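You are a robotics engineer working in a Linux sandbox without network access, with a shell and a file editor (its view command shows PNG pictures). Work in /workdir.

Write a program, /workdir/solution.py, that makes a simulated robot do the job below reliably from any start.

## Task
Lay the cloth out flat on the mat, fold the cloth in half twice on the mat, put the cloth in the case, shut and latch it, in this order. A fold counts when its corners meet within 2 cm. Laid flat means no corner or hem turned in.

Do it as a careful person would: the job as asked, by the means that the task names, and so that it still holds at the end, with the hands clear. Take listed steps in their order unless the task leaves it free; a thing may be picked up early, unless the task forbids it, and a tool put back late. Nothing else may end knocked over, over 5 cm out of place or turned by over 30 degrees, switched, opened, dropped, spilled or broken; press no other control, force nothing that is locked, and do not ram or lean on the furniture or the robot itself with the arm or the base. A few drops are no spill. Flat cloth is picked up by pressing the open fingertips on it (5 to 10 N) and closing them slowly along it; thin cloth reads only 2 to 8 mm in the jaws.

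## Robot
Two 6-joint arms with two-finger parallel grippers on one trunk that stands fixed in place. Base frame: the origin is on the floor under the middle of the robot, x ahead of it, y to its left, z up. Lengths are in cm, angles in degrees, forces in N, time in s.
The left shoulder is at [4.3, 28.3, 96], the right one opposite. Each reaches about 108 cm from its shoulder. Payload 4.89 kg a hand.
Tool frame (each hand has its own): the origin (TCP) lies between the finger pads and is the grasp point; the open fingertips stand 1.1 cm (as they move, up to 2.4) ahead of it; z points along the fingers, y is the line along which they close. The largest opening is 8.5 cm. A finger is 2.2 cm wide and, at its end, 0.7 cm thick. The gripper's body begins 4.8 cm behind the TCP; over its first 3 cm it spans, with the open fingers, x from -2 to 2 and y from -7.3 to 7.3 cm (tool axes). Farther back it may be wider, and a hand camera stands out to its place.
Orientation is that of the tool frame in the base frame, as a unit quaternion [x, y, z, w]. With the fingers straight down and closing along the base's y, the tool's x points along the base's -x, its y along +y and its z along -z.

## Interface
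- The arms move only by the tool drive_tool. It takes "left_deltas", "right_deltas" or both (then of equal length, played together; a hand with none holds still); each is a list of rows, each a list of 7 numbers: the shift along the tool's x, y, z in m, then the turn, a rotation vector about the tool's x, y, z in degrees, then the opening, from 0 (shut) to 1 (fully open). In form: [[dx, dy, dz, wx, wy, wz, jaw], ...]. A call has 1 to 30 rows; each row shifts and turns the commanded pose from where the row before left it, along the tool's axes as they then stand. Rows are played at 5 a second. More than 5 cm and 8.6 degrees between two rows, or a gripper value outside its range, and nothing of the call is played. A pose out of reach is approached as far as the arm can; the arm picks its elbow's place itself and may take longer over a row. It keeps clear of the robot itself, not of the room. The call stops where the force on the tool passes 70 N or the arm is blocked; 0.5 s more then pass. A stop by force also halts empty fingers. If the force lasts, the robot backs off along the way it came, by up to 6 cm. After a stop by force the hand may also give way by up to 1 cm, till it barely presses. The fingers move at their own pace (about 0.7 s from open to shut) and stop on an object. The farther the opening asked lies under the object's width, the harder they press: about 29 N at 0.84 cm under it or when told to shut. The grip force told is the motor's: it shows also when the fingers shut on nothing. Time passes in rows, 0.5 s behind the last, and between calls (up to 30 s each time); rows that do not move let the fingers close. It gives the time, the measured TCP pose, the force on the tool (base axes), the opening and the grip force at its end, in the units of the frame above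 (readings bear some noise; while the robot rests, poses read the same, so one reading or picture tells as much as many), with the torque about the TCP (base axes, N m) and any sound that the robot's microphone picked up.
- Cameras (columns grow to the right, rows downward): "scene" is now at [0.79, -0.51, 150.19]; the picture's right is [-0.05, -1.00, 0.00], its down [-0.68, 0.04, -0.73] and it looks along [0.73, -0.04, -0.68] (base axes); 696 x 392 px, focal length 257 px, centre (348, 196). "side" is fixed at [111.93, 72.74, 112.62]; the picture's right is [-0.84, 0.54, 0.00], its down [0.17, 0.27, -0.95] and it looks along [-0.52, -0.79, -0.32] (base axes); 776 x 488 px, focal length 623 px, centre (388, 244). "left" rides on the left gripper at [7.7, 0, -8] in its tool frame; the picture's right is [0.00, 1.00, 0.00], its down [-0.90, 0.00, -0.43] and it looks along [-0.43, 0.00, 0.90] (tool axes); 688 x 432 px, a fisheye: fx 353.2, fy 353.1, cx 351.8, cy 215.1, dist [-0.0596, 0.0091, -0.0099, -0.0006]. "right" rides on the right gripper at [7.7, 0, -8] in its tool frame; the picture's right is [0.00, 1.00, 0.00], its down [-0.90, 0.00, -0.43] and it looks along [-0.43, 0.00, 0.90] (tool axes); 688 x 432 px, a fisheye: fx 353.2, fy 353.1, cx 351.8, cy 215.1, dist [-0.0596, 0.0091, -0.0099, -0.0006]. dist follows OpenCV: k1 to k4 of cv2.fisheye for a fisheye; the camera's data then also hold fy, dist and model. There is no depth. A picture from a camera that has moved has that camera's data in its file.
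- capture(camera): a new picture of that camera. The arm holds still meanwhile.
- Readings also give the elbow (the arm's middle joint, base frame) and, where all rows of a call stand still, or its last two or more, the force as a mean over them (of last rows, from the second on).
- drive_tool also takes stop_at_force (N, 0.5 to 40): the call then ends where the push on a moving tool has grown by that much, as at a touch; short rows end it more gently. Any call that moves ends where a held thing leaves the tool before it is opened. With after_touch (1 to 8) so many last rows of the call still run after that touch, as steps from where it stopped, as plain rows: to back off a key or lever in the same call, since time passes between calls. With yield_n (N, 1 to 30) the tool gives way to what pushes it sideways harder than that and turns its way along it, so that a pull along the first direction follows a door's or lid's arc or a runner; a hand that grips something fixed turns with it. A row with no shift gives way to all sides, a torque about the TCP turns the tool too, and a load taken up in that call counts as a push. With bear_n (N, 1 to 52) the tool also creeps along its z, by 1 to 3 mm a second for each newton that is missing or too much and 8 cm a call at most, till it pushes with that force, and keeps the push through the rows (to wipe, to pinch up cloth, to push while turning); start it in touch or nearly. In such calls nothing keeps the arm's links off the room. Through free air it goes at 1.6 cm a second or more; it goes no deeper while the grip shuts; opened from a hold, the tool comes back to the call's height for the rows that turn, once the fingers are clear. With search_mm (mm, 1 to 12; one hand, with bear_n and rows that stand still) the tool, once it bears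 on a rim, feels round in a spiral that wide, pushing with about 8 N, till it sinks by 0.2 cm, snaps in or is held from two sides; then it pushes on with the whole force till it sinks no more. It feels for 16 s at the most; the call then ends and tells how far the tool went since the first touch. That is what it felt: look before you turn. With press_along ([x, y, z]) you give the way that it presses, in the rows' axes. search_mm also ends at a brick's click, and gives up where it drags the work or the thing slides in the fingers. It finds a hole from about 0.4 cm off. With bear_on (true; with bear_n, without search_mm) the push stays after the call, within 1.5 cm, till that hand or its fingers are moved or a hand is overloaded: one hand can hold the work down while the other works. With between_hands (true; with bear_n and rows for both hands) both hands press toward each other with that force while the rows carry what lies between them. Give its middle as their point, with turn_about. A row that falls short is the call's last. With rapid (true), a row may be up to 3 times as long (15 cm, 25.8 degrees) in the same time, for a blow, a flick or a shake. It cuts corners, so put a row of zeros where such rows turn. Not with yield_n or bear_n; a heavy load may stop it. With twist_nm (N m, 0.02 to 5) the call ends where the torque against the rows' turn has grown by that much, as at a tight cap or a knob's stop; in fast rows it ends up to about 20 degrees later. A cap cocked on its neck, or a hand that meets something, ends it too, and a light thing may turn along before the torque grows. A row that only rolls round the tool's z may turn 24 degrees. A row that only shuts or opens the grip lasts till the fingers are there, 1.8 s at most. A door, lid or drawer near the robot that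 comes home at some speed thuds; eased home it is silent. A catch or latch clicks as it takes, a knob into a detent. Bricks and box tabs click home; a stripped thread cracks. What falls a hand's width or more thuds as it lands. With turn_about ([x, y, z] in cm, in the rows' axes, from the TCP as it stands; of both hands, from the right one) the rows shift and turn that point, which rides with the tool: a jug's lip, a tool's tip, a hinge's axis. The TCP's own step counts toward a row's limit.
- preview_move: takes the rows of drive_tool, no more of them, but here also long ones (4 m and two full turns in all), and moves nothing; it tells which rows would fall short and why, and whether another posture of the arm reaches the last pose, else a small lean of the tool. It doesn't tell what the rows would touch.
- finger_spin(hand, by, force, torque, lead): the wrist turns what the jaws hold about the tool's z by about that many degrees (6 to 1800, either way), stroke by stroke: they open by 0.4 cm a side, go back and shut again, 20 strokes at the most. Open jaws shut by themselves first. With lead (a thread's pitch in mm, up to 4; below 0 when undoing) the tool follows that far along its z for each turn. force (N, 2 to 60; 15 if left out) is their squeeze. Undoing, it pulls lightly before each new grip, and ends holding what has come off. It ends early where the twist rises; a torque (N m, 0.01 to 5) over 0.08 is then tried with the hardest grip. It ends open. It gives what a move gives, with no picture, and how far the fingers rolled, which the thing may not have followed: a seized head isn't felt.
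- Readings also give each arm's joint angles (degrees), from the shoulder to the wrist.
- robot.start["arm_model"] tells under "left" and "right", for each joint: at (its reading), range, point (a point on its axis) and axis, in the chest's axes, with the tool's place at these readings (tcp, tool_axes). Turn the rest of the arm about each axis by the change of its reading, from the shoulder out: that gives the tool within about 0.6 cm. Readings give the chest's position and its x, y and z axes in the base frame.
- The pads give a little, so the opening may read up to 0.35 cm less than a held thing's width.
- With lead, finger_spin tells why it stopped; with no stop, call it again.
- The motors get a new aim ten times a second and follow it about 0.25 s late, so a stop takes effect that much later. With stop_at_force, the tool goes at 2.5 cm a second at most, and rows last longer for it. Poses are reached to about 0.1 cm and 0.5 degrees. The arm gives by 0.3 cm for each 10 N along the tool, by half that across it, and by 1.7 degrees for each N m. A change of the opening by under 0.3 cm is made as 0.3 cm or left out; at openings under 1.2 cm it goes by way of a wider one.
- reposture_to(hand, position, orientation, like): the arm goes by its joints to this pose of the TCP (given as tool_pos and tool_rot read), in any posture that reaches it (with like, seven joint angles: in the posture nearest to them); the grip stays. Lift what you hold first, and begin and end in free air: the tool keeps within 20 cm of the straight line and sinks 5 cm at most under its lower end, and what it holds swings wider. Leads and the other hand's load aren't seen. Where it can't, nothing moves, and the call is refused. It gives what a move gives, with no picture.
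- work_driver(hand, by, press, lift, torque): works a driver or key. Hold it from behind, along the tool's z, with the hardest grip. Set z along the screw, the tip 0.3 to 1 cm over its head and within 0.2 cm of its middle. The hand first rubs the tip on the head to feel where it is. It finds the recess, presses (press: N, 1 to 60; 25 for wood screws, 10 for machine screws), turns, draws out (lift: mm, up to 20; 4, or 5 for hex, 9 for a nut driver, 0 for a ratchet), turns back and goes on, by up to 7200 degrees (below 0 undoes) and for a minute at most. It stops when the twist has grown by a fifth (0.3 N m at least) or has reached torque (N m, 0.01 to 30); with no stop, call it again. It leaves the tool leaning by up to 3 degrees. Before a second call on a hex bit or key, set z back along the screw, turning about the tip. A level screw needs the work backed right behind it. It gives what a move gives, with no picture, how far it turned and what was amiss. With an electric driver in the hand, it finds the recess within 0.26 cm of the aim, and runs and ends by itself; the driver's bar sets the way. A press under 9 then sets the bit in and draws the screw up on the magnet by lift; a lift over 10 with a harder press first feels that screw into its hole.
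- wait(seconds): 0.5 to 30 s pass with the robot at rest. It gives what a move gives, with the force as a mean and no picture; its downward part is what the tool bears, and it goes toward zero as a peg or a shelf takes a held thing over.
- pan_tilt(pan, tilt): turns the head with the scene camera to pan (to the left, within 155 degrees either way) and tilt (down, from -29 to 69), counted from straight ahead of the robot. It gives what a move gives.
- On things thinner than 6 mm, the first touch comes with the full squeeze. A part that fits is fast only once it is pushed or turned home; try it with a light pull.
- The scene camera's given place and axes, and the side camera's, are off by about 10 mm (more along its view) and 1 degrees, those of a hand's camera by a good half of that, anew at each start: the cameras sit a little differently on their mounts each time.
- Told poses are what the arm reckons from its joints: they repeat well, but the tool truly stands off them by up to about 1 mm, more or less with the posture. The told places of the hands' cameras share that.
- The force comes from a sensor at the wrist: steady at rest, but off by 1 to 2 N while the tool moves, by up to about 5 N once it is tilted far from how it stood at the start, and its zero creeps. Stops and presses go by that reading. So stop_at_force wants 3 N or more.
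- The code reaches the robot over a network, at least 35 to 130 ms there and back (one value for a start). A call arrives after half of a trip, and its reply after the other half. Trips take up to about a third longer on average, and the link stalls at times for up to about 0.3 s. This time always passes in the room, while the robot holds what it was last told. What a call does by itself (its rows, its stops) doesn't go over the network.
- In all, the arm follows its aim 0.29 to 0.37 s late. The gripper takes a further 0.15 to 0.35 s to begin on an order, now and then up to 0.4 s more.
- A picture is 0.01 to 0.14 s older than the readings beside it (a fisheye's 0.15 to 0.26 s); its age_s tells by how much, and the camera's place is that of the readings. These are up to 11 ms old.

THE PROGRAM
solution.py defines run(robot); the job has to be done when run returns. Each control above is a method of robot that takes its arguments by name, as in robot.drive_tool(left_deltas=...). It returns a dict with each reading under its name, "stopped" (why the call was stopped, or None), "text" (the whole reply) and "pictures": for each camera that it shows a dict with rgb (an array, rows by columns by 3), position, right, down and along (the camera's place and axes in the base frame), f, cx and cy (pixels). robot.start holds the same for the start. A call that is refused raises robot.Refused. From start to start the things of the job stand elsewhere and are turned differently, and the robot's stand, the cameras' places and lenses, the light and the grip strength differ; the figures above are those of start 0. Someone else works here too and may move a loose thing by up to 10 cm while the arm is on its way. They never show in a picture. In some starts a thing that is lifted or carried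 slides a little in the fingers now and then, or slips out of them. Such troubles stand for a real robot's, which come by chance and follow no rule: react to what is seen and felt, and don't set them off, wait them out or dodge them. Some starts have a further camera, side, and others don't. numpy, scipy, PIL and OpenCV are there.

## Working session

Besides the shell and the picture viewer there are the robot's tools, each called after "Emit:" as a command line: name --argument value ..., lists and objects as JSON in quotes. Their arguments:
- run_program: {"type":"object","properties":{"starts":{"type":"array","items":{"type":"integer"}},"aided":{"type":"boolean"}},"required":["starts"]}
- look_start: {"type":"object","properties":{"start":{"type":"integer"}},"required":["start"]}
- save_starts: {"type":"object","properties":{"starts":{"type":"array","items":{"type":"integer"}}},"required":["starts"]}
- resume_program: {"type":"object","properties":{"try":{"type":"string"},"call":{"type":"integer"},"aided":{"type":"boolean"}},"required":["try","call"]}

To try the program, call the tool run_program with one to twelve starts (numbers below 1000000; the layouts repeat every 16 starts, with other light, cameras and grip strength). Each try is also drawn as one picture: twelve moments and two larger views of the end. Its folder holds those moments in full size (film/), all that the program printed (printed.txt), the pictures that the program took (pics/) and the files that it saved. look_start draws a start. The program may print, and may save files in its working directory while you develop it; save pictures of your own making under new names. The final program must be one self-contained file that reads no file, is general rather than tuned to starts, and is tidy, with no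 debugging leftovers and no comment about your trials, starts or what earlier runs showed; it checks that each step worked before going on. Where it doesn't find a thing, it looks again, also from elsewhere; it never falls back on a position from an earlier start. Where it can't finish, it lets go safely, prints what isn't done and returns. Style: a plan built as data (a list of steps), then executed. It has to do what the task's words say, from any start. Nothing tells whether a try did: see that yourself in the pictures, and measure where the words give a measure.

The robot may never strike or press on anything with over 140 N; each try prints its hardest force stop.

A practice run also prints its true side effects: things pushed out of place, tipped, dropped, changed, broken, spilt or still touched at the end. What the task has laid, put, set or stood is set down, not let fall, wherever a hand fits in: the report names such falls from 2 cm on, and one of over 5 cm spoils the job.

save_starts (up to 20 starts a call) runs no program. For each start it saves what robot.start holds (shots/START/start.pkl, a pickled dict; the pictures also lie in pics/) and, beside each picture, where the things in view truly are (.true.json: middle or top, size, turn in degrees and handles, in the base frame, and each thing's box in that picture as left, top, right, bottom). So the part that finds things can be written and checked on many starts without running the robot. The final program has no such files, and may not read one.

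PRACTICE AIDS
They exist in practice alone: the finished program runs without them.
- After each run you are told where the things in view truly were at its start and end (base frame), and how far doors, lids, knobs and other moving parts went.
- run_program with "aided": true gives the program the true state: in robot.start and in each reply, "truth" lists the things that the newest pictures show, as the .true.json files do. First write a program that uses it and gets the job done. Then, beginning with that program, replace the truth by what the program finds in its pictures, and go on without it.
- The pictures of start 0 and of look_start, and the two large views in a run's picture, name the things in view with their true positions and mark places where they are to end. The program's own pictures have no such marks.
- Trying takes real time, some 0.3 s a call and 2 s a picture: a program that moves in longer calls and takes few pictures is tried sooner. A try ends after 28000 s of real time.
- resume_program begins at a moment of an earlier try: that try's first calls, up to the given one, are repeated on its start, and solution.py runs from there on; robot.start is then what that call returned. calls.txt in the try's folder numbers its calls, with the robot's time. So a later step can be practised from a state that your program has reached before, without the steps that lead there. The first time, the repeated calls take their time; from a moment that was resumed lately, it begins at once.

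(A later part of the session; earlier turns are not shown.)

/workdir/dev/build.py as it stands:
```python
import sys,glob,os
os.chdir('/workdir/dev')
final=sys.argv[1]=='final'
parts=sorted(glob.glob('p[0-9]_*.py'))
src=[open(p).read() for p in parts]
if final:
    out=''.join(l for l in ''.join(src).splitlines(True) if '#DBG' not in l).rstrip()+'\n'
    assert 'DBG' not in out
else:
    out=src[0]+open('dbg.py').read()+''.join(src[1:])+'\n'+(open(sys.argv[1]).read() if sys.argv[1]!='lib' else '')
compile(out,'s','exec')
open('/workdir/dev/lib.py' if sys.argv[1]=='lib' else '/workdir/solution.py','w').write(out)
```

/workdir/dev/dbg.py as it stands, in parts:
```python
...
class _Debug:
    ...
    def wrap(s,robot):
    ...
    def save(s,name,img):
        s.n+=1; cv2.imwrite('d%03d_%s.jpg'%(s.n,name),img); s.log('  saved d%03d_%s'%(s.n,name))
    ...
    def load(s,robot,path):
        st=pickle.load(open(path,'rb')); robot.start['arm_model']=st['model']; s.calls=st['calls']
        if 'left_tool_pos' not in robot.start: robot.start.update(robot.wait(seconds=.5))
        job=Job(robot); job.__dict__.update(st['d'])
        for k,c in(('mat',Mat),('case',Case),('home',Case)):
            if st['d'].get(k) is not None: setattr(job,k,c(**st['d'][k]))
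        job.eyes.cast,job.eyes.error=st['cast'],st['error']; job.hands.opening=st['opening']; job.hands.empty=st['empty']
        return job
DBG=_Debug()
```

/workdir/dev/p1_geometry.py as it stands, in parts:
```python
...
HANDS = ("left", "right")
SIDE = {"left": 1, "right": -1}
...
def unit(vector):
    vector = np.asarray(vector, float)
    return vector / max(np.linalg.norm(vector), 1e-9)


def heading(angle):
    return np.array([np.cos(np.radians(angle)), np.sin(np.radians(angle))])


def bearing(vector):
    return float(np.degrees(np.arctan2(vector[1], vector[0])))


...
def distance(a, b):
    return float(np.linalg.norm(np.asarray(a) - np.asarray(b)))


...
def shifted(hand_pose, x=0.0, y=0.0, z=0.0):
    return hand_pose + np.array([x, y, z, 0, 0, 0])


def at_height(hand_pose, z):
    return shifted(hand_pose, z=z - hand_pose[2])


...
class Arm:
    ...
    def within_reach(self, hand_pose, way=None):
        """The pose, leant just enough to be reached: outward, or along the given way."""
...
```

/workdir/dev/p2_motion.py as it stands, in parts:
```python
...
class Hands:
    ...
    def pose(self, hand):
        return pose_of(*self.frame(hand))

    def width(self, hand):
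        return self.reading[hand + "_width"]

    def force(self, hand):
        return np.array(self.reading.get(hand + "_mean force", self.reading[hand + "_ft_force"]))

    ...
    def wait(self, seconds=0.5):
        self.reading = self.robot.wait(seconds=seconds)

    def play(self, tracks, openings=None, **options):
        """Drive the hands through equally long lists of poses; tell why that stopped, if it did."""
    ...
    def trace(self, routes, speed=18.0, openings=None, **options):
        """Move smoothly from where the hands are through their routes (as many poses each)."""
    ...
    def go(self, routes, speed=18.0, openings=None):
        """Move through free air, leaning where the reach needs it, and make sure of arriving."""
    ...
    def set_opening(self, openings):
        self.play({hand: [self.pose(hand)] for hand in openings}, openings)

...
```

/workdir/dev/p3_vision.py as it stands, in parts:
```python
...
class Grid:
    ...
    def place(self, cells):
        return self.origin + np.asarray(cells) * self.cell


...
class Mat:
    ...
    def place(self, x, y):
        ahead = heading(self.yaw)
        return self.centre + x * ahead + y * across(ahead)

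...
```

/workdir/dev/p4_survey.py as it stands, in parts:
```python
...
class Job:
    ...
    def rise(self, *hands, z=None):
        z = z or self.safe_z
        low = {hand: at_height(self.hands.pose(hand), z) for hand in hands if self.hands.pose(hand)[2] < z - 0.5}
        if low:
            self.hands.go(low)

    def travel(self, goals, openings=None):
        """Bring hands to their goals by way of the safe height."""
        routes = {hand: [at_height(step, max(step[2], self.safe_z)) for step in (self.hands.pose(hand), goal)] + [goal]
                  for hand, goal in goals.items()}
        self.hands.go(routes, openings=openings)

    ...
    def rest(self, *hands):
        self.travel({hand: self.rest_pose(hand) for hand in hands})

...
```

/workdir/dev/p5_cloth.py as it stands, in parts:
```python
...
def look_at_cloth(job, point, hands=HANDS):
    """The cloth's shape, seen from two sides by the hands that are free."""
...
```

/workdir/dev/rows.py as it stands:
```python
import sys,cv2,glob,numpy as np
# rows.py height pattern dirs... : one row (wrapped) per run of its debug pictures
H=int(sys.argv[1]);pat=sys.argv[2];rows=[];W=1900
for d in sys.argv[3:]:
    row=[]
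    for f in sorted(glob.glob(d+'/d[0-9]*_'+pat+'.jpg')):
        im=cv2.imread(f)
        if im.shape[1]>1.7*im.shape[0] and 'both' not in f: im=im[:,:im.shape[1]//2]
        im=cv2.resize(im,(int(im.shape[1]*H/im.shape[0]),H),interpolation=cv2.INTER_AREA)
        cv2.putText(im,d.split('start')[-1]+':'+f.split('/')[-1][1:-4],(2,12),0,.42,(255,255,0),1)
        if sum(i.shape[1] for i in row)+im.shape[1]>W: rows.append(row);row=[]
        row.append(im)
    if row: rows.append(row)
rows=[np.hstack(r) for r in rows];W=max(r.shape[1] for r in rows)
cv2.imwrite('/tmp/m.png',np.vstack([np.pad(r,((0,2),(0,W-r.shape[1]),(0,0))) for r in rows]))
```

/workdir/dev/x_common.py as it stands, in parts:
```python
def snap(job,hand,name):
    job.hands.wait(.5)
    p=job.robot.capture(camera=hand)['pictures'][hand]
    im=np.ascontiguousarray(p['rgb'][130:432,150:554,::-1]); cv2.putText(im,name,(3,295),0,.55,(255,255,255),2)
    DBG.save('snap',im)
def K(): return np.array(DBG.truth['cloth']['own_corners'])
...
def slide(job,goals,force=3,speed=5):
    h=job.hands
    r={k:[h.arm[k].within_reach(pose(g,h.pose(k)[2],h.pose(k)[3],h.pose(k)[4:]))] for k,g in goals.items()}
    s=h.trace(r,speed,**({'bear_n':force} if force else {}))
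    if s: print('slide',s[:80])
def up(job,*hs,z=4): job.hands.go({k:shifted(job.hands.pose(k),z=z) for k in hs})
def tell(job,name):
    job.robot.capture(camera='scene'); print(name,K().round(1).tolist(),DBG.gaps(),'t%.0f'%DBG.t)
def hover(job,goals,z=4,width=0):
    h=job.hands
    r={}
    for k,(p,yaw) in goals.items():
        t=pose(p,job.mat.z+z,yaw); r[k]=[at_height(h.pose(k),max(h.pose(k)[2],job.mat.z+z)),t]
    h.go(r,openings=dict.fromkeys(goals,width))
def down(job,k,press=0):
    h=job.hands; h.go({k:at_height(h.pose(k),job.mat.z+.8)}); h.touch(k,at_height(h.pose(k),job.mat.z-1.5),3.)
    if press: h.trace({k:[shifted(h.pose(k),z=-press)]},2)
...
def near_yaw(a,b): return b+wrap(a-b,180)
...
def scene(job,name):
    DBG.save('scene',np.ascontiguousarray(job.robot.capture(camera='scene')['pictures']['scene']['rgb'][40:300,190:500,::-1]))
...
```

Emit:
resume_program --try "017_start9" --call 319 --aided true

```text
start 9: the program ran to its end; ended at 625 s after 22 calls; force stops 0; side effects: lc cloth is still touched; picture: runs/020_start9/film.png
truly, at the start (base frame, cm): cloth middle [74.1, 30.3, 75.8], its own corners [[79.9, 36.4, 74.1], [78.1, 28.0, 74.1], [64.4, 23.9, 74.1], [77.8, 30.4, 77.0]], 24% lying open; mat top [81.0, 0.0, 74.2], turned -90.0 degrees; case top [87.2, -32.0, 74.4], turned 165.0 degrees; case lid middle [83.7, -44.7, 88.7], turned to 112.0 degrees (shut 0.0, open 112.0); case middle [87.3, -31.6, 76.9], turned 165.0 degrees; case latch middle [90.2, -21.1, 78.4], turned to 75.0 degrees (shut 0.0, open 75.0)
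truly, at the end (base frame, cm): cloth middle [58.9, -8.9, 85.8], its own corners [[63.7, -12.7, 102.0], [54.2, -5.4, 81.4], [53.5, -4.3, 69.8], [62.4, -12.0, 79.5]], 14% lying open; mat top [81.0, 0.0, 74.2], turned -90.0 degrees; case top [87.2, -32.0, 74.4], turned 165.0 degrees; case latch middle [90.2, -21.1, 78.4], turned to 75.0 degrees (shut 0.0, open 75.0); case lid middle [83.7, -44.7, 88.7], turned to 112.0 degrees (shut 0.0, open 112.0); case middle [87.3, -31.6, 76.9], turned 165.0 degrees
truly, parts that move: case lid turns from 0 (shut) to 112 (open) degrees: 112 at the start, 112 to 112 on the way, 112 at the end; case latch turns from 0 (shut) to 75 (open) degrees: 75 at the start, 75 to 75 on the way, 75 at the end
0 [[81.8, -12.0, 74.6], [61.1, -2.4, 75.4], [62.8, 20.5, 74.7], [88.9, 13.6, 74.3]] d01,12,23,30,02,13=[22.8 23.  27.  26.6 37.6 32.1] open 0.98 t0
xpinch 3 3.5 4.4 [0.12 0.12]
1 [[82.3, -11.5, 74.6], [61.6, -1.9, 75.4], [64.9, 20.9, 75.0], [87.7, 12.2, 74.3]] d01,12,23,30,02,13=[22.8 23.  24.4 24.3 36.8 29.7] open 0.91 t606
xpinch 0 2.8 3.2 [0.2 0.2]
stretch 17.0 -> 21.5 0.08 0.2 stopped in row 8 (right hand): the force on the tool changed [-0.5 -2.  -0.2] [ 0.   3.  -0.5]
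hang [[63.0, -12.7, 103.4], [56.3, -8.4, 81.4], [58.7, 11.8, 79.6], [61.7, 13.0, 100.4]] d01,12,23,30,02,13=[23.4 20.4 21.  25.9 34.4 29.1] open 0.18 t623
the left hand did not get through (stopped in row 2 (left hand): the held thing left the tool; the commanded pose is now the measured one)
```

```bash
cd /workdir/runs; python3 ../dev/rows.py 280 '*' 020_start9;  tail -1 020_start9/calls.txt
```

```text
341 624.5 s drive_tool
```

```bash
cd /workdir/runs; ls 018_start9/pics | head -30 | tr '\n' ' '; ls 011_start9/pics | tr '\n' ' '; python3 - <<'E'
import cv2,glob,numpy as np
def crop(f,x,y,w=220,h=150,s=4):
    im=cv2.imread(f)[y:y+h,x:x+w]; im=cv2.resize(im,None,fx=s,fy=s,interpolation=cv2.INTER_CUBIC)
    return im
a=crop('018_start9/d006_snap.jpg',60,100); b=crop('011_start9/d011_snap.jpg',150,0)
c=crop('011_start9/d013_snap.jpg',100,40); d=crop('018_start9/d009_snap.jpg',90,50)
cv2.imwrite('/tmp/m.png',np.vstack([np.hstack([a,b]),np.hstack([c,d])]))
E
```

```text
368_scene.json 368_scene.png 369_scene.json 369_scene.png 376_left.json 376_left.png 383_left.json 383_left.png 386_left.json 386_left.png 394_left.json 394_left.png 401_left.json 401_left.png 404_left.json 404_left.png 414_right.json 414_right.png 421_right.json 421_right.png 424_right.json 424_right.png 428_left.json 428_left.png 429_right.json 429_right.png 294_right.json 294_right.png 302_left.json 302_left.png 306_left.json 306_left.png 312_left.json 312_left.png 317_left.json 317_left.png 322_left.json 322_left.png 328_left.json 328_left.png 333_left.json 333_left.png 337_left.json 337_left.png 344_left.json 344_left.png 350_left.json 350_left.png 356_left.json 356_left.png 363_left.json 363_left.png 369_left.json 369_left.png 375_left.json 375_left.png 381_left.json 381_left.png 386_left.json 386_left.png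 387_right.json 387_right.png 
```

View /tmp/m.png

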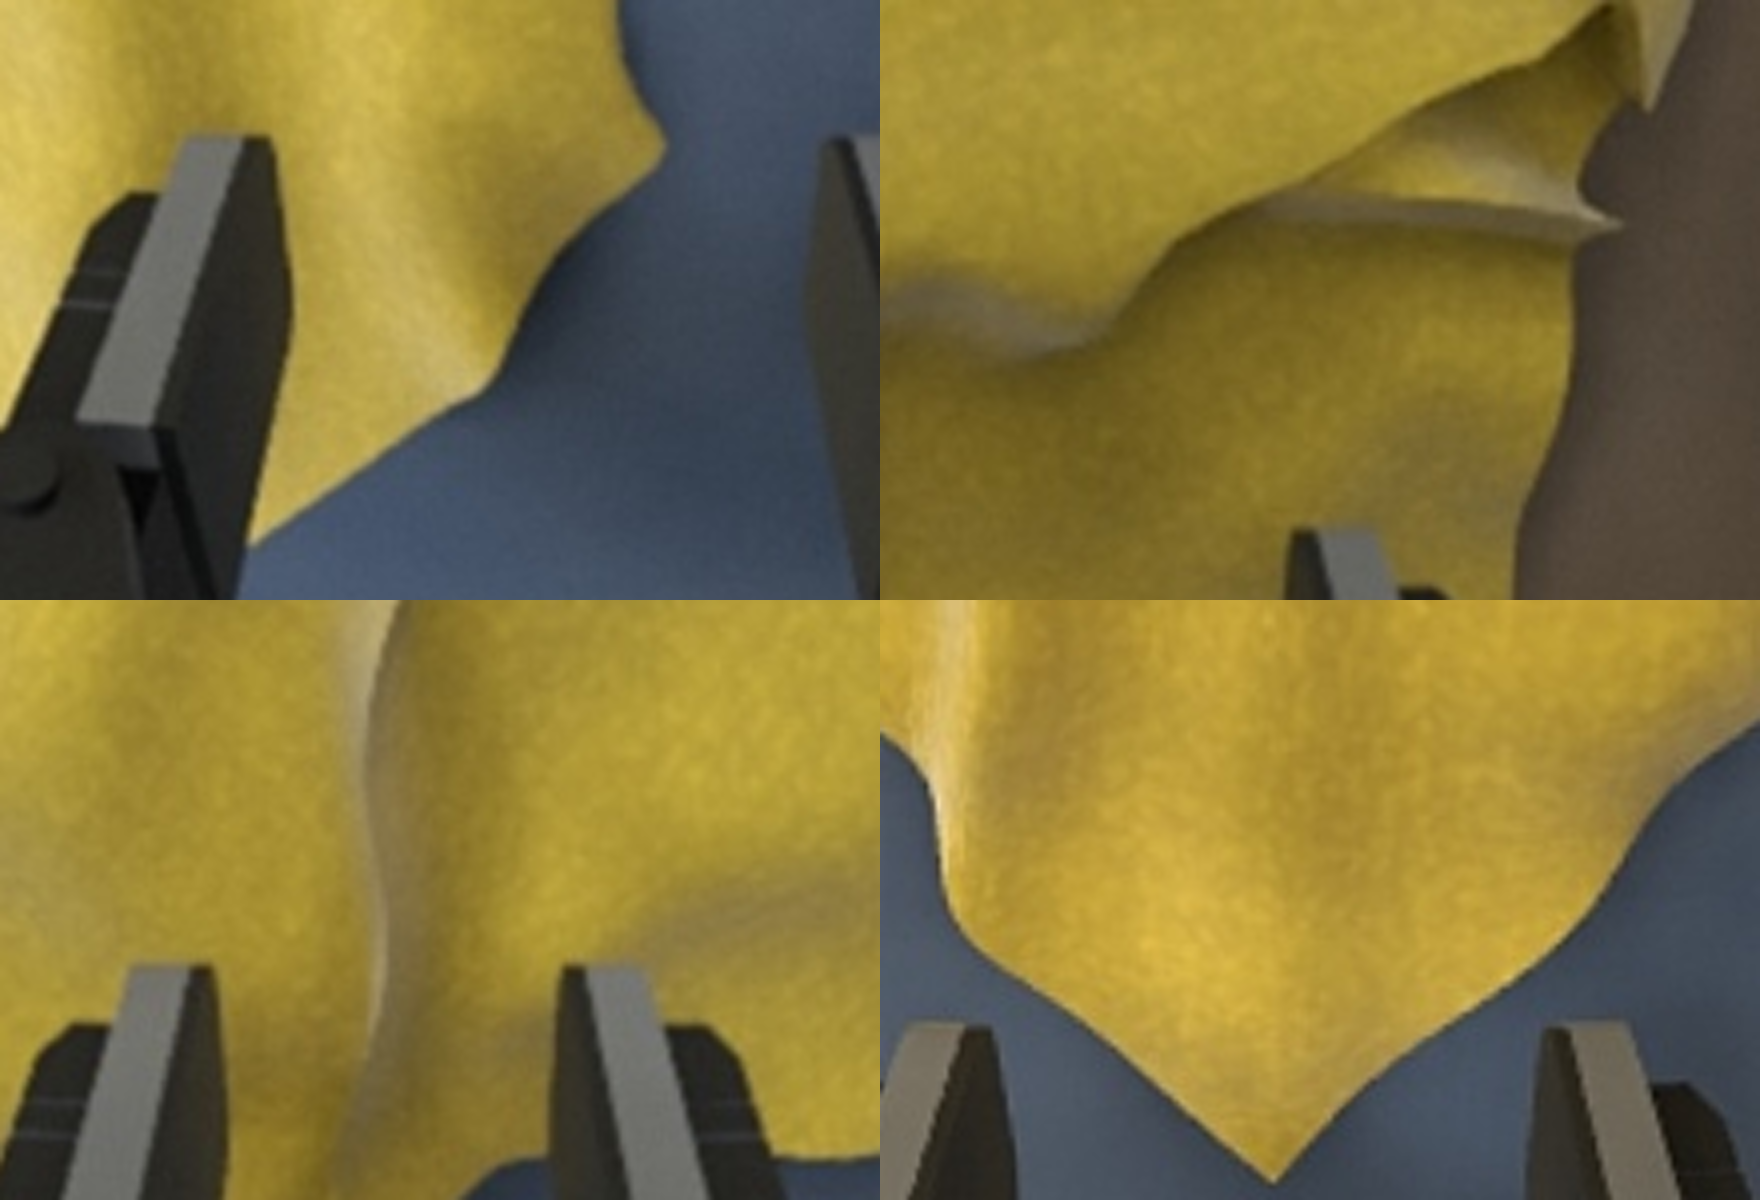

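```bash
cd /workdir/dev; cat x_common.py - > e17.py <<'E'
def pull(job,pin_hand,pin,hand,start,end,yaw):
    h=job.hands
    hover(job,{pin_hand:(pin,0),hand:(start,yaw)}); down(job,hand); down(job,pin_hand)
    h.play({pin_hand:[h.pose(pin_hand)]*3},bear_n=8,bear_on=True)
    slide(job,{hand:end},4,4); print(h.force(pin_hand).round(1),h.force(hand).round(1)); up(job,*HANDS)
def run(robot):
    robot=DBG.wrap(robot)
    job=DBG.load(robot,'/workdir/runs/010_start9/state_survey.pkl'); h=job.hands; h.opening['left']=0; m=job.mat
    try:
        tell(job,'0'); k=K()[:,:2]
        job.travel({'left':pose(k[3],job.mat.z+6),'right':pose(k[0],job.mat.z+6)})
        p=k[0]+4*unit(k[2]-k[0]); q=k[3]+4*unit(k[1]-k[3])
        hover(job,{'left':(q,0),'right':(p,0)}); down(job,'left'); down(job,'right')
        r=distance(p,q); q2=np.array([89.5,10.7]); a0=bearing(p-q)
        h.trace({'left':[pose(q+s*(q2-q),h.pose('left')[2]) for s in(.33,.66,1)],'right':[h.arm['right'].within_reach(pose(q+s*(q2-q)+r*heading(a0+s*(-90-a0)),h.pose('right')[2])) for s in(.33,.66,1)]},4,bear_n=6)
        up(job,'left','right'); tell(job,'moved')
        k=K()[:,:2]; c=k[0]+k[2]-k[3]; u=unit(c-k[3])
        pull(job,'left',k[3]+5*u,'right',k[1]+.5*u,c+2*u,wrap(bearing(u)-180)); snap(job,'right','after'); tell(job,'flap')
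        k=K()[:,:2]; u=unit(k[2]-k[0])
        pull(job,'right',k[0]+5*u,'left',k[2]-3*u,k[2]+2*u,wrap(bearing(u)-180)); snap(job,'left','after'); tell(job,'pull')
        job.rise(*HANDS); look_at_cloth(job,K()[:,:2].mean(0))
    except Trouble as e: print(e)
E
python3 build.py e17.py
```

```text
(no output)
```

Emit:
resume_program --try "017_start9" --call 319 --aided true

```text
start 9: the program ran to its end; ended at 641 s after 37 calls; force stops 0; side effects: none; picture: runs/021_start9/film.png
truly, at the start (base frame, cm): cloth middle [74.1, 30.3, 75.8], its own corners [[79.9, 36.4, 74.1], [78.1, 28.0, 74.1], [64.4, 23.9, 74.1], [77.8, 30.4, 77.0]], 24% lying open; mat top [81.0, 0.0, 74.2], turned -90.0 degrees; case top [87.2, -32.0, 74.4], turned 165.0 degrees; case lid middle [83.7, -44.7, 88.7], turned to 112.0 degrees (shut 0.0, open 112.0); case middle [87.3, -31.6, 76.9], turned 165.0 degrees; case latch middle [90.2, -21.1, 78.4], turned to 75.0 degrees (shut 0.0, open 75.0)
truly, at the end (base frame, cm): cloth middle [77.7, 1.4, 74.4], its own corners [[91.0, -13.3, 74.4], [66.7, -8.9, 76.3], [64.6, 15.4, 75.2], [90.5, 13.5, 74.3]], 90% lying open; mat top [81.0, 0.0, 74.2], turned -90.0 degrees; case top [87.2, -32.0, 74.4], turned 165.0 degrees; case latch middle [90.2, -21.1, 78.4], turned to 75.0 degrees (shut 0.0, open 75.0); case lid middle [83.7, -44.7, 88.7], turned to 112.0 degrees (shut 0.0, open 112.0)
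truly, parts that move: case lid turns from 0 (shut) to 112 (open) degrees: 112 at the start, 112 to 112 on the way, 112 at the end; case latch turns from 0 (shut) to 75 (open) degrees: 75 at the start, 75 to 75 on the way, 75 at the end
0 [[81.8, -12.0, 74.6], [61.1, -2.4, 75.4], [62.8, 20.5, 74.7], [88.9, 13.6, 74.3]] d01,12,23,30,02,13=[22.8 23.  27.  26.6 37.6 32.1] open 0.98 t0
moved [[91.7, -13.2, 74.4], [69.7, -7.5, 75.5], [66.2, 14.7, 75.6], [92.0, 12.9, 74.3]] d01,12,23,30,02,13=[22.8 22.5 25.9 26.1 37.8 30.2] open 0.96 t606
[-2.1  1.2  7.5] [1.7 2.7 3.1]
flap [[91.3, -13.4, 74.3], [66.5, -10.9, 76.3], [65.7, 14.0, 75.7], [92.0, 12.9, 74.3]] d01,12,23,30,02,13=[25.  24.9 26.4 26.3 37.5 34.9] open 0.99 t620
[-2.6  0.2  8.6] [ 0.5 -2.4  4.2]
pull [[91.0, -13.3, 74.4], [66.7, -8.9, 76.3], [64.6, 15.4, 75.2], [90.5, 13.5, 74.3]] d01,12,23,30,02,13=[24.8 24.4 26.  26.8 39.  32.7] open 0.90 t633
```

```bash
cd /workdir/runs; python3 ../dev/rows.py 280 '*' 021_start9;  tail -1 021_start9/calls.txt
```

```text
356 641.0 s capture
```

View /tmp/m.png

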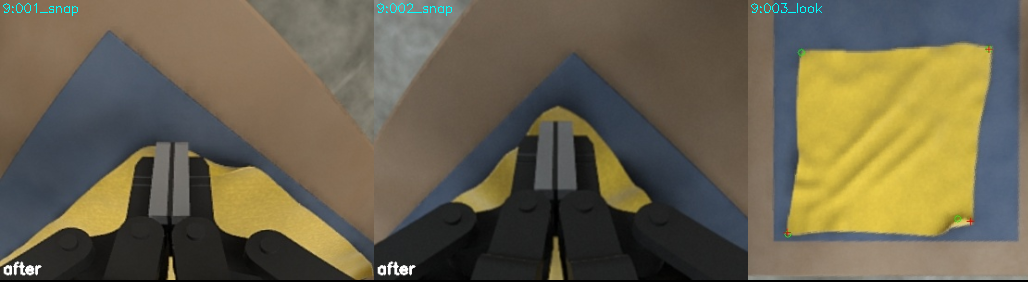

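```bash
cd /workdir/runs; sed -n '/^/p' 021_start9/calls.txt | tail -38 | awk '{printf "%s:%s:%s ",$1,$2,$4}'
```

```text
319:588.6:capture 320:588.6:capture 321:594.8:drive_tool 322:596.6:drive_tool 323:597.5:drive_tool 324:599.1:drive_tool 325:600.0:drive_tool 326:601.6:drive_tool 327:605.3:drive_tool 328:606.5:drive_tool 329:606.5:capture 330:609.1:drive_tool 331:610.0:drive_tool 332:611.6:drive_tool 333:612.5:drive_tool 334:614.1:drive_tool 335:615.4:drive_tool 336:618.4:drive_tool 337:619.5:drive_tool 338:620.6:wait 339:620.6:capture 340:620.7:capture 341:623.3:drive_tool 342:624.2:drive_tool 343:625.8:drive_tool 344:626.7:drive_tool 345:628.3:drive_tool 346:629.6:drive_tool 347:632.2:drive_tool 348:633.3:drive_tool 349:634.4:wait 350:634.5:capture 351:634.5:capture 352:637.3:drive_tool 353:639.8:drive_tool 354:640.9:wait 355:641.0:capture 356:641.0:capture 
```

```bash
cd /workdir/dev; cat x_common.py - > e18.py <<'E'
def skim(job,hand,c,u,start=7):
    h=job.hands
    hover(job,{hand:(c-start*u,wrap(bearing(u)-180))}); 
    p=h.pose(hand)
    h.trace({hand:[at_height(p,job.mat.z+.25),pose(c+.5*u,job.mat.z+.25,p[3])]},5); up(job,hand)
def run(robot):
    robot=DBG.wrap(robot)
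    job=DBG.load(robot,'/workdir/runs/010_start9/state_survey.pkl'); h=job.hands; h.opening={'left':0,'right':0}; m=job.mat
    try:
        tell(job,'0'); k=K()[:,:2]
        c=k[0]+k[2]-k[3]; u=unit(c-k[3])
        skim(job,'right',c,u); snap(job,'right','skim'); tell(job,'skim')
        k=K()[:,:2]; u=unit(k[2]-k[0]); skim(job,'left',k[2]+.5*u,u,5); snap(job,'left','skim'); tell(job,'skim')
        job.rise(*HANDS); look_at_cloth(job,K()[:,:2].mean(0))
    except Trouble as e: print(e)
E
python3 build.py e18.py
```

```text
(no output)
```

Emit:
resume_program --try "021_start9" --call 340 --aided true

```text
start 9: the program ran to its end; ended at 643 s after 18 calls; force stops 0; side effects: none; picture: runs/022_start9/film.png
truly, at the start (base frame, cm): cloth middle [74.1, 30.3, 75.8], its own corners [[79.9, 36.4, 74.1], [78.1, 28.0, 74.1], [64.4, 23.9, 74.1], [77.8, 30.4, 77.0]], 24% lying open; mat top [81.0, 0.0, 74.2], turned -90.0 degrees; case top [87.2, -32.0, 74.4], turned 165.0 degrees; case lid middle [83.7, -44.7, 88.7], turned to 112.0 degrees (shut 0.0, open 112.0); case middle [87.3, -31.6, 76.9], turned 165.0 degrees; case latch middle [90.2, -21.1, 78.4], turned to 75.0 degrees (shut 0.0, open 75.0)
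truly, at the end (base frame, cm): cloth middle [75.6, -1.6, 74.4], its own corners [[88.4, -16.1, 74.3], [66.7, -10.2, 74.3], [62.8, 11.7, 75.7], [89.8, 11.1, 74.3]], 97% lying open; mat top [81.0, 0.0, 74.2], turned -90.0 degrees; case top [87.2, -32.0, 74.4], turned 165.0 degrees; case latch middle [90.2, -21.1, 78.4], turned to 75.0 degrees (shut 0.0, open 75.0); case lid middle [83.7, -44.7, 88.7], turned to 112.0 degrees (shut 0.0, open 112.0)
truly, parts that move: case lid turns from 0 (shut) to 112 (open) degrees: 112 at the start, 112 to 112 on the way, 112 at the end; case latch turns from 0 (shut) to 75 (open) degrees: 75 at the start, 75 to 75 on the way, 75 at the end
0 [[91.3, -13.4, 74.3], [66.5, -10.9, 76.3], [65.7, 14.0, 75.7], [92.0, 12.9, 74.3]] d01,12,23,30,02,13=[25.  24.9 26.4 26.3 37.5 34.9] open 0.99 t0
skim [[89.6, -15.0, 74.3], [62.8, -13.4, 79.3], [64.1, 12.5, 75.7], [90.8, 12.0, 74.3]] d01,12,23,30,02,13=[27.3 26.2 26.7 27.  37.5 38.1] open 0.99 t627
skim [[89.5, -15.0, 74.3], [62.8, -13.4, 79.3], [63.9, 12.7, 75.7], [90.8, 12.0, 74.3]] d01,12,23,30,02,13=[27.2 26.4 26.9 27.  37.7 38.1] open 0.99 t635
```

```bash
cd /workdir/runs; python3 ../dev/rows.py 280 '*' 022_start9;  tail -1 022_start9/calls.txt; grep flat? 022_start9/log.txt
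```

```text
358 642.8 s capture
```

View /tmp/m.png

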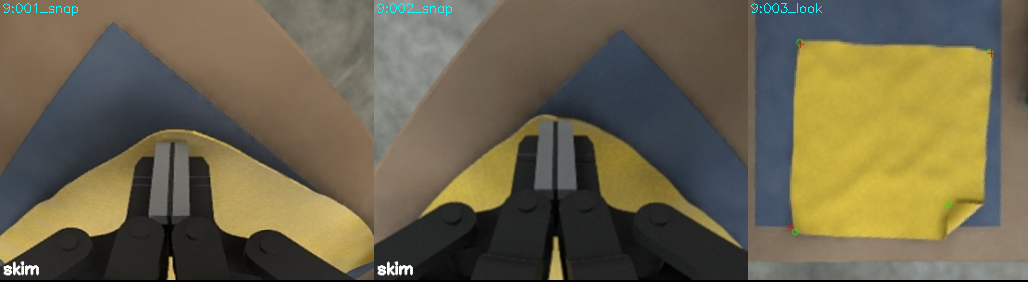

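```bash
cd /workdir/dev; cat >> x_common.py <<'E'
def retreat(w): return 1.4*(w/8.5)**2.3
def iron(job,hand,start,u,stroke=8,force=6):
    h=job.hands; yaw=near_yaw(bearing(u)+90,0)
    hover(job,{hand:(start,yaw)},3); down(job,hand); d=h.pose(hand)
    h.play({hand:[d]*2},bear_n=force); d=h.pose(hand)
    ws=np.linspace(0,stroke,int(stroke/.6)+1)[1:]
    tr=[shifted(d,*(u*w/2),z=-retreat(w)) for w in ws]
    h.play({hand:tr+tr[-1:]},{hand:[*ws,stroke]},bear_n=force); f=h.force(hand)
    up(job,hand,z=4); return f
E
cat x_common.py - > e19.py <<'E'
def run(robot):
    robot=DBG.wrap(robot)
    job=DBG.load(robot,'/workdir/runs/010_start9/state_survey.pkl'); h=job.hands; m=job.mat
    try:
        tell(job,'0'); k=K()[:,:2]; job.rest('left')
        job.travel({'right':pose(k[1],m.z+5)},{'right':0})
        for i in range(3):
            k=K()[:,:2]; c=np.array([k[2,0]-1.3,k[0,1]+1.3]) if i==0 else c; u=unit(c-k[3])
            s=k[1]-2*u if i==0 else c-6.5*u
            print(iron(job,'right',s,u)); snap(job,'right','iron'); tell(job,'iron')
        job.rest('right'); job.travel({'left':pose(k[2],m.z+5)},{'left':0})
        k=K()[:,:2]; u=unit(k[2]-k[0]); iron(job,'left',k[2]-4*u,u,6); snap(job,'left','iron'); tell(job,'iron')
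        job.rise(*HANDS); look_at_cloth(job,K()[:,:2].mean(0))
    except Trouble as e: print(e)
E
python3 build.py e19.py
```

```text
(no output)
```

Emit:
resume_program --try "022_start9" --call 358 --aided true

```text
start 9: the program ran to its end; ended at 709 s after 46 calls; force stops 0; side effects: none; picture: runs/023_start9/film.png
truly, at the start (base frame, cm): cloth middle [74.1, 30.3, 75.8], its own corners [[79.9, 36.4, 74.1], [78.1, 28.0, 74.1], [64.4, 23.9, 74.1], [77.8, 30.4, 77.0]], 24% lying open; mat top [81.0, 0.0, 74.2], turned -90.0 degrees; case top [87.2, -32.0, 74.4], turned 165.0 degrees; case lid middle [83.7, -44.7, 88.7], turned to 112.0 degrees (shut 0.0, open 112.0); case middle [87.3, -31.6, 76.9], turned 165.0 degrees; case latch middle [90.2, -21.1, 78.4], turned to 75.0 degrees (shut 0.0, open 75.0)
truly, at the end (base frame, cm): cloth middle [75.1, -2.0, 74.3], its own corners [[88.1, -16.2, 74.3], [62.5, -14.2, 76.5], [61.9, 12.3, 75.0], [89.4, 10.7, 74.3]], 100% lying open; mat top [81.0, 0.0, 74.2], turned -90.0 degrees; case top [87.2, -32.0, 74.4], turned 165.0 degrees; case lid middle [83.7, -44.7, 88.7], turned to 112.0 degrees (shut 0.0, open 112.0); case latch middle [90.2, -21.1, 78.4], turned to 75.0 degrees (shut 0.0, open 75.0)
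truly, parts that move: case lid turns from 0 (shut) to 112 (open) degrees: 112 at the start, 112 to 112 on the way, 112 at the end; case latch turns from 0 (shut) to 75 (open) degrees: 75 at the start, 75 to 75 on the way, 75 at the end
0 [[88.4, -16.1, 74.3], [66.7, -10.2, 74.3], [62.8, 11.7, 75.7], [89.8, 11.1, 74.3]] d01,12,23,30,02,13=[22.5 22.3 27.  27.2 37.8 31.4] open 0.97 t0
[2.  4.1 6.6]
iron [[88.4, -16.0, 74.3], [63.4, -13.3, 75.6], [62.8, 11.7, 75.7], [89.8, 11.0, 74.3]] d01,12,23,30,02,13=[25.2 25.  27.  27.  37.7 35.9] open 1.00 t660
[2.  3.4 5.8]
iron [[88.4, -16.1, 74.3], [62.9, -13.9, 76.6], [62.8, 11.7, 75.7], [89.7, 11.0, 74.3]] d01,12,23,30,02,13=[25.7 25.6 26.9 27.1 37.8 36.7] open 1.00 t671
[2.3 3.5 4.4]
iron [[88.1, -16.2, 74.3], [62.4, -14.2, 76.5], [62.6, 11.3, 75.8], [89.4, 10.7, 74.3]] d01,12,23,30,02,13=[25.9 25.5 26.8 26.9 37.5 36.8] open 1.00 t682
iron [[88.1, -16.2, 74.3], [62.5, -14.2, 76.5], [61.9, 12.3, 75.0], [89.4, 10.7, 74.3]] d01,12,23,30,02,13=[25.8 26.5 27.6 26.9 38.7 36.7] open 1.00 t701
```

```bash
cd /workdir/runs; python3 ../dev/rows.py 280 '*' 023_start9;  tail -1 023_start9/calls.txt; grep -E "bear" 023_start9/log.txt | cut -c1-170
```

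```text
404 709.4 s capture
[53 655s]   drive {'bear_n': 6} l [ 51.9  35.9 109.1  -0.    0.1   0. ] w8.53 F[-0.6 -0.  -0.2] | r [ 68.2  -8.8  74.2 -47.4   0.2   0.1] w0.00 F[0.4 0.6 3.9]  
[54 659s]   drive {'bear_n': 6} l [ 51.9  36.  109.1  -0.    0.1   0. ] w8.53 F[-0.5 -0.1 -0.3] | r [ 65.3 -11.4  73.  -47.3   0.5   0.6] w8.12 F[2.  4.1 6.6]  
[62 666s]   drive {'bear_n': 6} l [ 51.9  36.  109.1  -0.    0.1   0. ] w8.53 F[-0.6 -0.2 -0.4] | r [ 66.3 -10.4  74.2 -47.8  -0.1   0. ] w0.00 F[-1.4 -0.3  6.1]  
[63 670s]   drive {'bear_n': 6} l [ 51.9  36.  109.1  -0.    0.1   0. ] w8.53 F[-0.5 -0.1 -0.4] | r [ 63.5 -13.   73.  -47.8   0.5   0.6] w8.12 F[2.  3.4 5.8]  
[71 677s]   drive {'bear_n': 6} l [ 51.9  36.  109.1  -0.    0.1   0. ] w8.53 F[-0.7 -0.2  0. ] | r [ 66.4 -10.4  74.2 -47.5  -0.   -0.1] w0.00 F[-1.5  0.2  6. ]  
[72 681s]   drive {'bear_n': 6} l [ 51.9  36.  109.1  -0.    0.1   0. ] w8.53 F[-0.5  0.   0. ] | r [ 63.5 -13.   73.  -47.6   0.3   0.5] w8.08 F[2.3 3.5 4.4]  
[82 697s]   drive {'bear_n': 6} l [65.3  8.4 74.2 42.8  0.   0.3] w0.00 F[-1.4  0.8  3.9] | r [ 52.1 -36.  109.1   0.2  -0.1  -0. ] w8.04 F[-0.1  1.  -0.1]  
[83 700s]   drive {'bear_n': 6} l [63.4 10.4 73.6 42.9  0.8 -0.5] w6.08 F[ 1.2 -2.6  4.9] | r [ 52.1 -36.  109.1   0.2  -0.1  -0. ] w8.04 F[0.1 1.  0.1]  
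```

View /tmp/m.png

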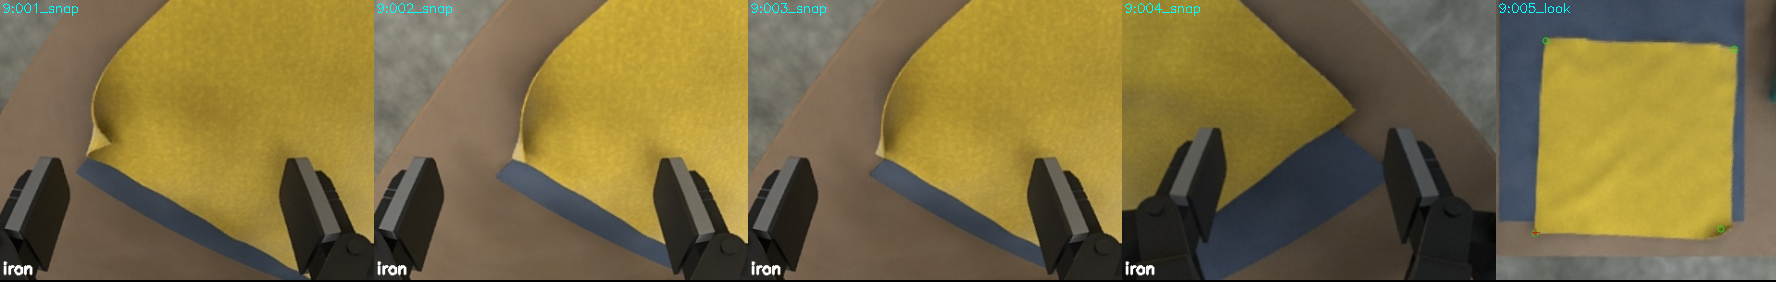

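```bash
cd /workdir/dev; cat >> x_common.py <<'E'
def close_both(job,points,yaws,width,force=10,rate=.5):
    h=job.hands
    h.go({k:[at_height(h.pose(k),max(h.pose(k)[2],job.mat.z+4)),pose(p,job.mat.z+4,yaws[k]),pose(p,job.mat.z+.5-retreat(width),yaws[k])] for k,p in points.items()},openings=dict.fromkeys(points,width))
    h.play({k:[h.pose(k)]*6 for k in points},bear_n=force)
    ws=np.linspace(width,0,int(width/rate)+1)[1:]
    tr={k:[shifted(h.pose(k),*(.06*(i%2)*heading(yaws[k])),z=.7*(retreat(width)-retreat(w))) for i,w in enumerate(ws)] for k in points}
    h.play({k:t+t[-1:] for k,t in tr.items()},dict.fromkeys(points,[*ws,0]),bear_n=force)
    h.trace({k:[shifted(h.pose(k),z=1.5)] for k in points},6)
    print('closed',[h.width(k) for k in points],'t%.0f'%DBG.t)
def side(job,name=''):
    DBG.save('side',np.ascontiguousarray(job.robot.capture(camera='side')['pictures']['side']['rgb'][150:450,150:600,::-1]))
def gaps(job,name):
    job.robot.capture(camera='scene'); k=K(); print(name,k.round(1).tolist(),DBG.gaps(),'top',DBG.truth['cloth']['top_z'],'t%.0f'%DBG.t)
E
cat x_common.py - > e20.py <<'E'
def run(robot):
    robot=DBG.wrap(robot)
    job=DBG.load(robot,'/workdir/runs/010_start9/state_survey.pkl'); h=job.hands; m=job.mat
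    try:
        tell(job,'0'); k=K()[:,:2]; k[1]=k[0]+k[2]-k[3]
        L,R=(k[2]+k[3])/2,(k[0]+k[1])/2; v=unit(L-R); a=bearing(v)
        P={'left':L-1.7*v,'right':R+1.7*v}; Y={'left':a-180,'right':a}
        job.travel({s:pose(P[s],m.z+5,Y[s]) for s in HANDS})
        close_both(job,P,Y,5.6); snap(job,'left','');snap(job,'right',''); gaps(job,'pinched')
        span=distance(P['left'],P['right'])
        def both(x,z,lean=0): return {s:pose(m.place(x,SIDE[s]*span/2),m.z+z,-90*SIDE[s],(lean,0)) for s in HANDS}
        def follow(steps,v): h.go({s:[both(*st)[s] for st in steps] for s in HANDS},v)
        h.go({s:at_height(h.pose(s),m.z+13) for s in HANDS},8); follow([(8,13)],8); h.wait(.5); scene(job,''); gaps(job,'hang')
        follow([(7,10),(-2,3,25),(-7,1.2,45)],7); scene(job,''); gaps(job,'laid')
        h.set_opening(dict.fromkeys(HANDS,1.6)); follow([(-11,1.5,45),(-12,6,45)],6); scene(job,''); gaps(job,'free')
        job.rise(*HANDS); look_at_cloth(job,K()[:,:2].mean(0)-(6,0))
    except Trouble as e: print(e)
E
python3 build.py e20.py
```

```text
(no output)
```

Emit:
resume_program --try "023_start9" --call 404 --aided true

```text
start 9: the program ran to its end; ended at 752 s after 28 calls; force stops 0; side effects: none; picture: runs/024_start9/film.png
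truly, at the start (base frame, cm): cloth middle [74.1, 30.3, 75.8], its own corners [[79.9, 36.4, 74.1], [78.1, 28.0, 74.1], [64.4, 23.9, 74.1], [77.8, 30.4, 77.0]], 24% lying open; mat top [81.0, 0.0, 74.2], turned -90.0 degrees; case top [87.2, -32.0, 74.4], turned 165.0 degrees; case lid middle [83.7, -44.7, 88.7], turned to 112.0 degrees (shut 0.0, open 112.0); case middle [87.3, -31.6, 76.9], turned 165.0 degrees; case latch middle [90.2, -21.1, 78.4], turned to 75.0 degrees (shut 0.0, open 75.0)
truly, at the end (base frame, cm): cloth middle [79.5, 0.0, 74.4], its own corners [[85.7, -13.7, 74.9], [84.3, -11.7, 74.3], [85.4, 13.1, 74.3], [85.7, 12.9, 75.0]], 50% lying open; mat top [81.0, 0.0, 74.2], turned -90.0 degrees; case top [87.2, -32.0, 74.4], turned 165.0 degrees; case latch middle [90.2, -21.1, 78.4], turned to 75.0 degrees (shut 0.0, open 75.0); case lid middle [83.7, -44.7, 88.7], turned to 112.0 degrees (shut 0.0, open 112.0)
truly, parts that move: case lid turns from 0 (shut) to 112 (open) degrees: 112 at the start, 112 to 112 on the way, 112 at the end; case latch turns from 0 (shut) to 75 (open) degrees: 75 at the start, 75 to 75 on the way, 75 at the end
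0 [[88.1, -16.2, 74.3], [62.5, -14.2, 76.5], [61.9, 12.3, 75.0], [89.4, 10.7, 74.3]] d01,12,23,30,02,13=[25.8 26.5 27.6 26.9 38.7 36.7] open 1.00 t0
closed [0.2, 0.2] t725
pinched [[86.1, -16.5, 74.4], [64.7, -14.0, 76.6], [64.4, 12.2, 75.5], [87.6, 10.7, 74.3]] d01,12,23,30,02,13=[21.7 26.2 23.3 27.2 36.  33.8] open 0.87 top 76.9 t725
hang [[89.2, -14.0, 75.3], [85.8, -11.8, 77.5], [87.6, 13.2, 75.5], [88.7, 12.7, 75.7]] d01,12,23,30,02,13=[ 4.6 25.1  1.2 26.7 27.2 24.7] open 0.11 top 88.9 t733
laid [[85.8, -13.6, 74.8], [84.3, -11.7, 74.3], [85.4, 13.1, 74.3], [85.6, 13.0, 75.1]] d01,12,23,30,02,13=[ 2.5 24.8  0.8 26.6 26.7 24.7] open 0.49 top 76.6 t739
free [[85.7, -13.7, 74.9], [84.3, -11.7, 74.3], [85.4, 13.1, 74.3], [85.7, 12.9, 75.0]] d01,12,23,30,02,13=[ 2.5 24.8  0.8 26.6 26.8 24.6] open 0.50 top 75.6 t743
```

```bash
cd /workdir/runs; python3 ../dev/rows.py 280 '*' 024_start9;  tail -1 024_start9/calls.txt; grep -E "bear" 024_start9/log.txt | cut -c1-170
```

```text
432 752.2 s capture
[50 718s]   drive {'bear_n': 10} l [ 75.6   9.8  73.8 -92.8  -0.1  -0.1] w5.68 F[-1.3  1.4  8.1] | r [ 74.5 -13.7  73.8  87.6   0.    0.3] w5.68 F[-1.2 -0.1  8.5]  
[51 724s]   drive {'bear_n': 10} l [ 75.7   9.8  74.2 -92.8   0.3  -0.3] w0.20 F[ 2.8 -1.9  8.8] | r [ 74.5 -13.6  74.2  87.4   0.6   0.1] w0.20 F[0.2 2.6 9.1]  
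```

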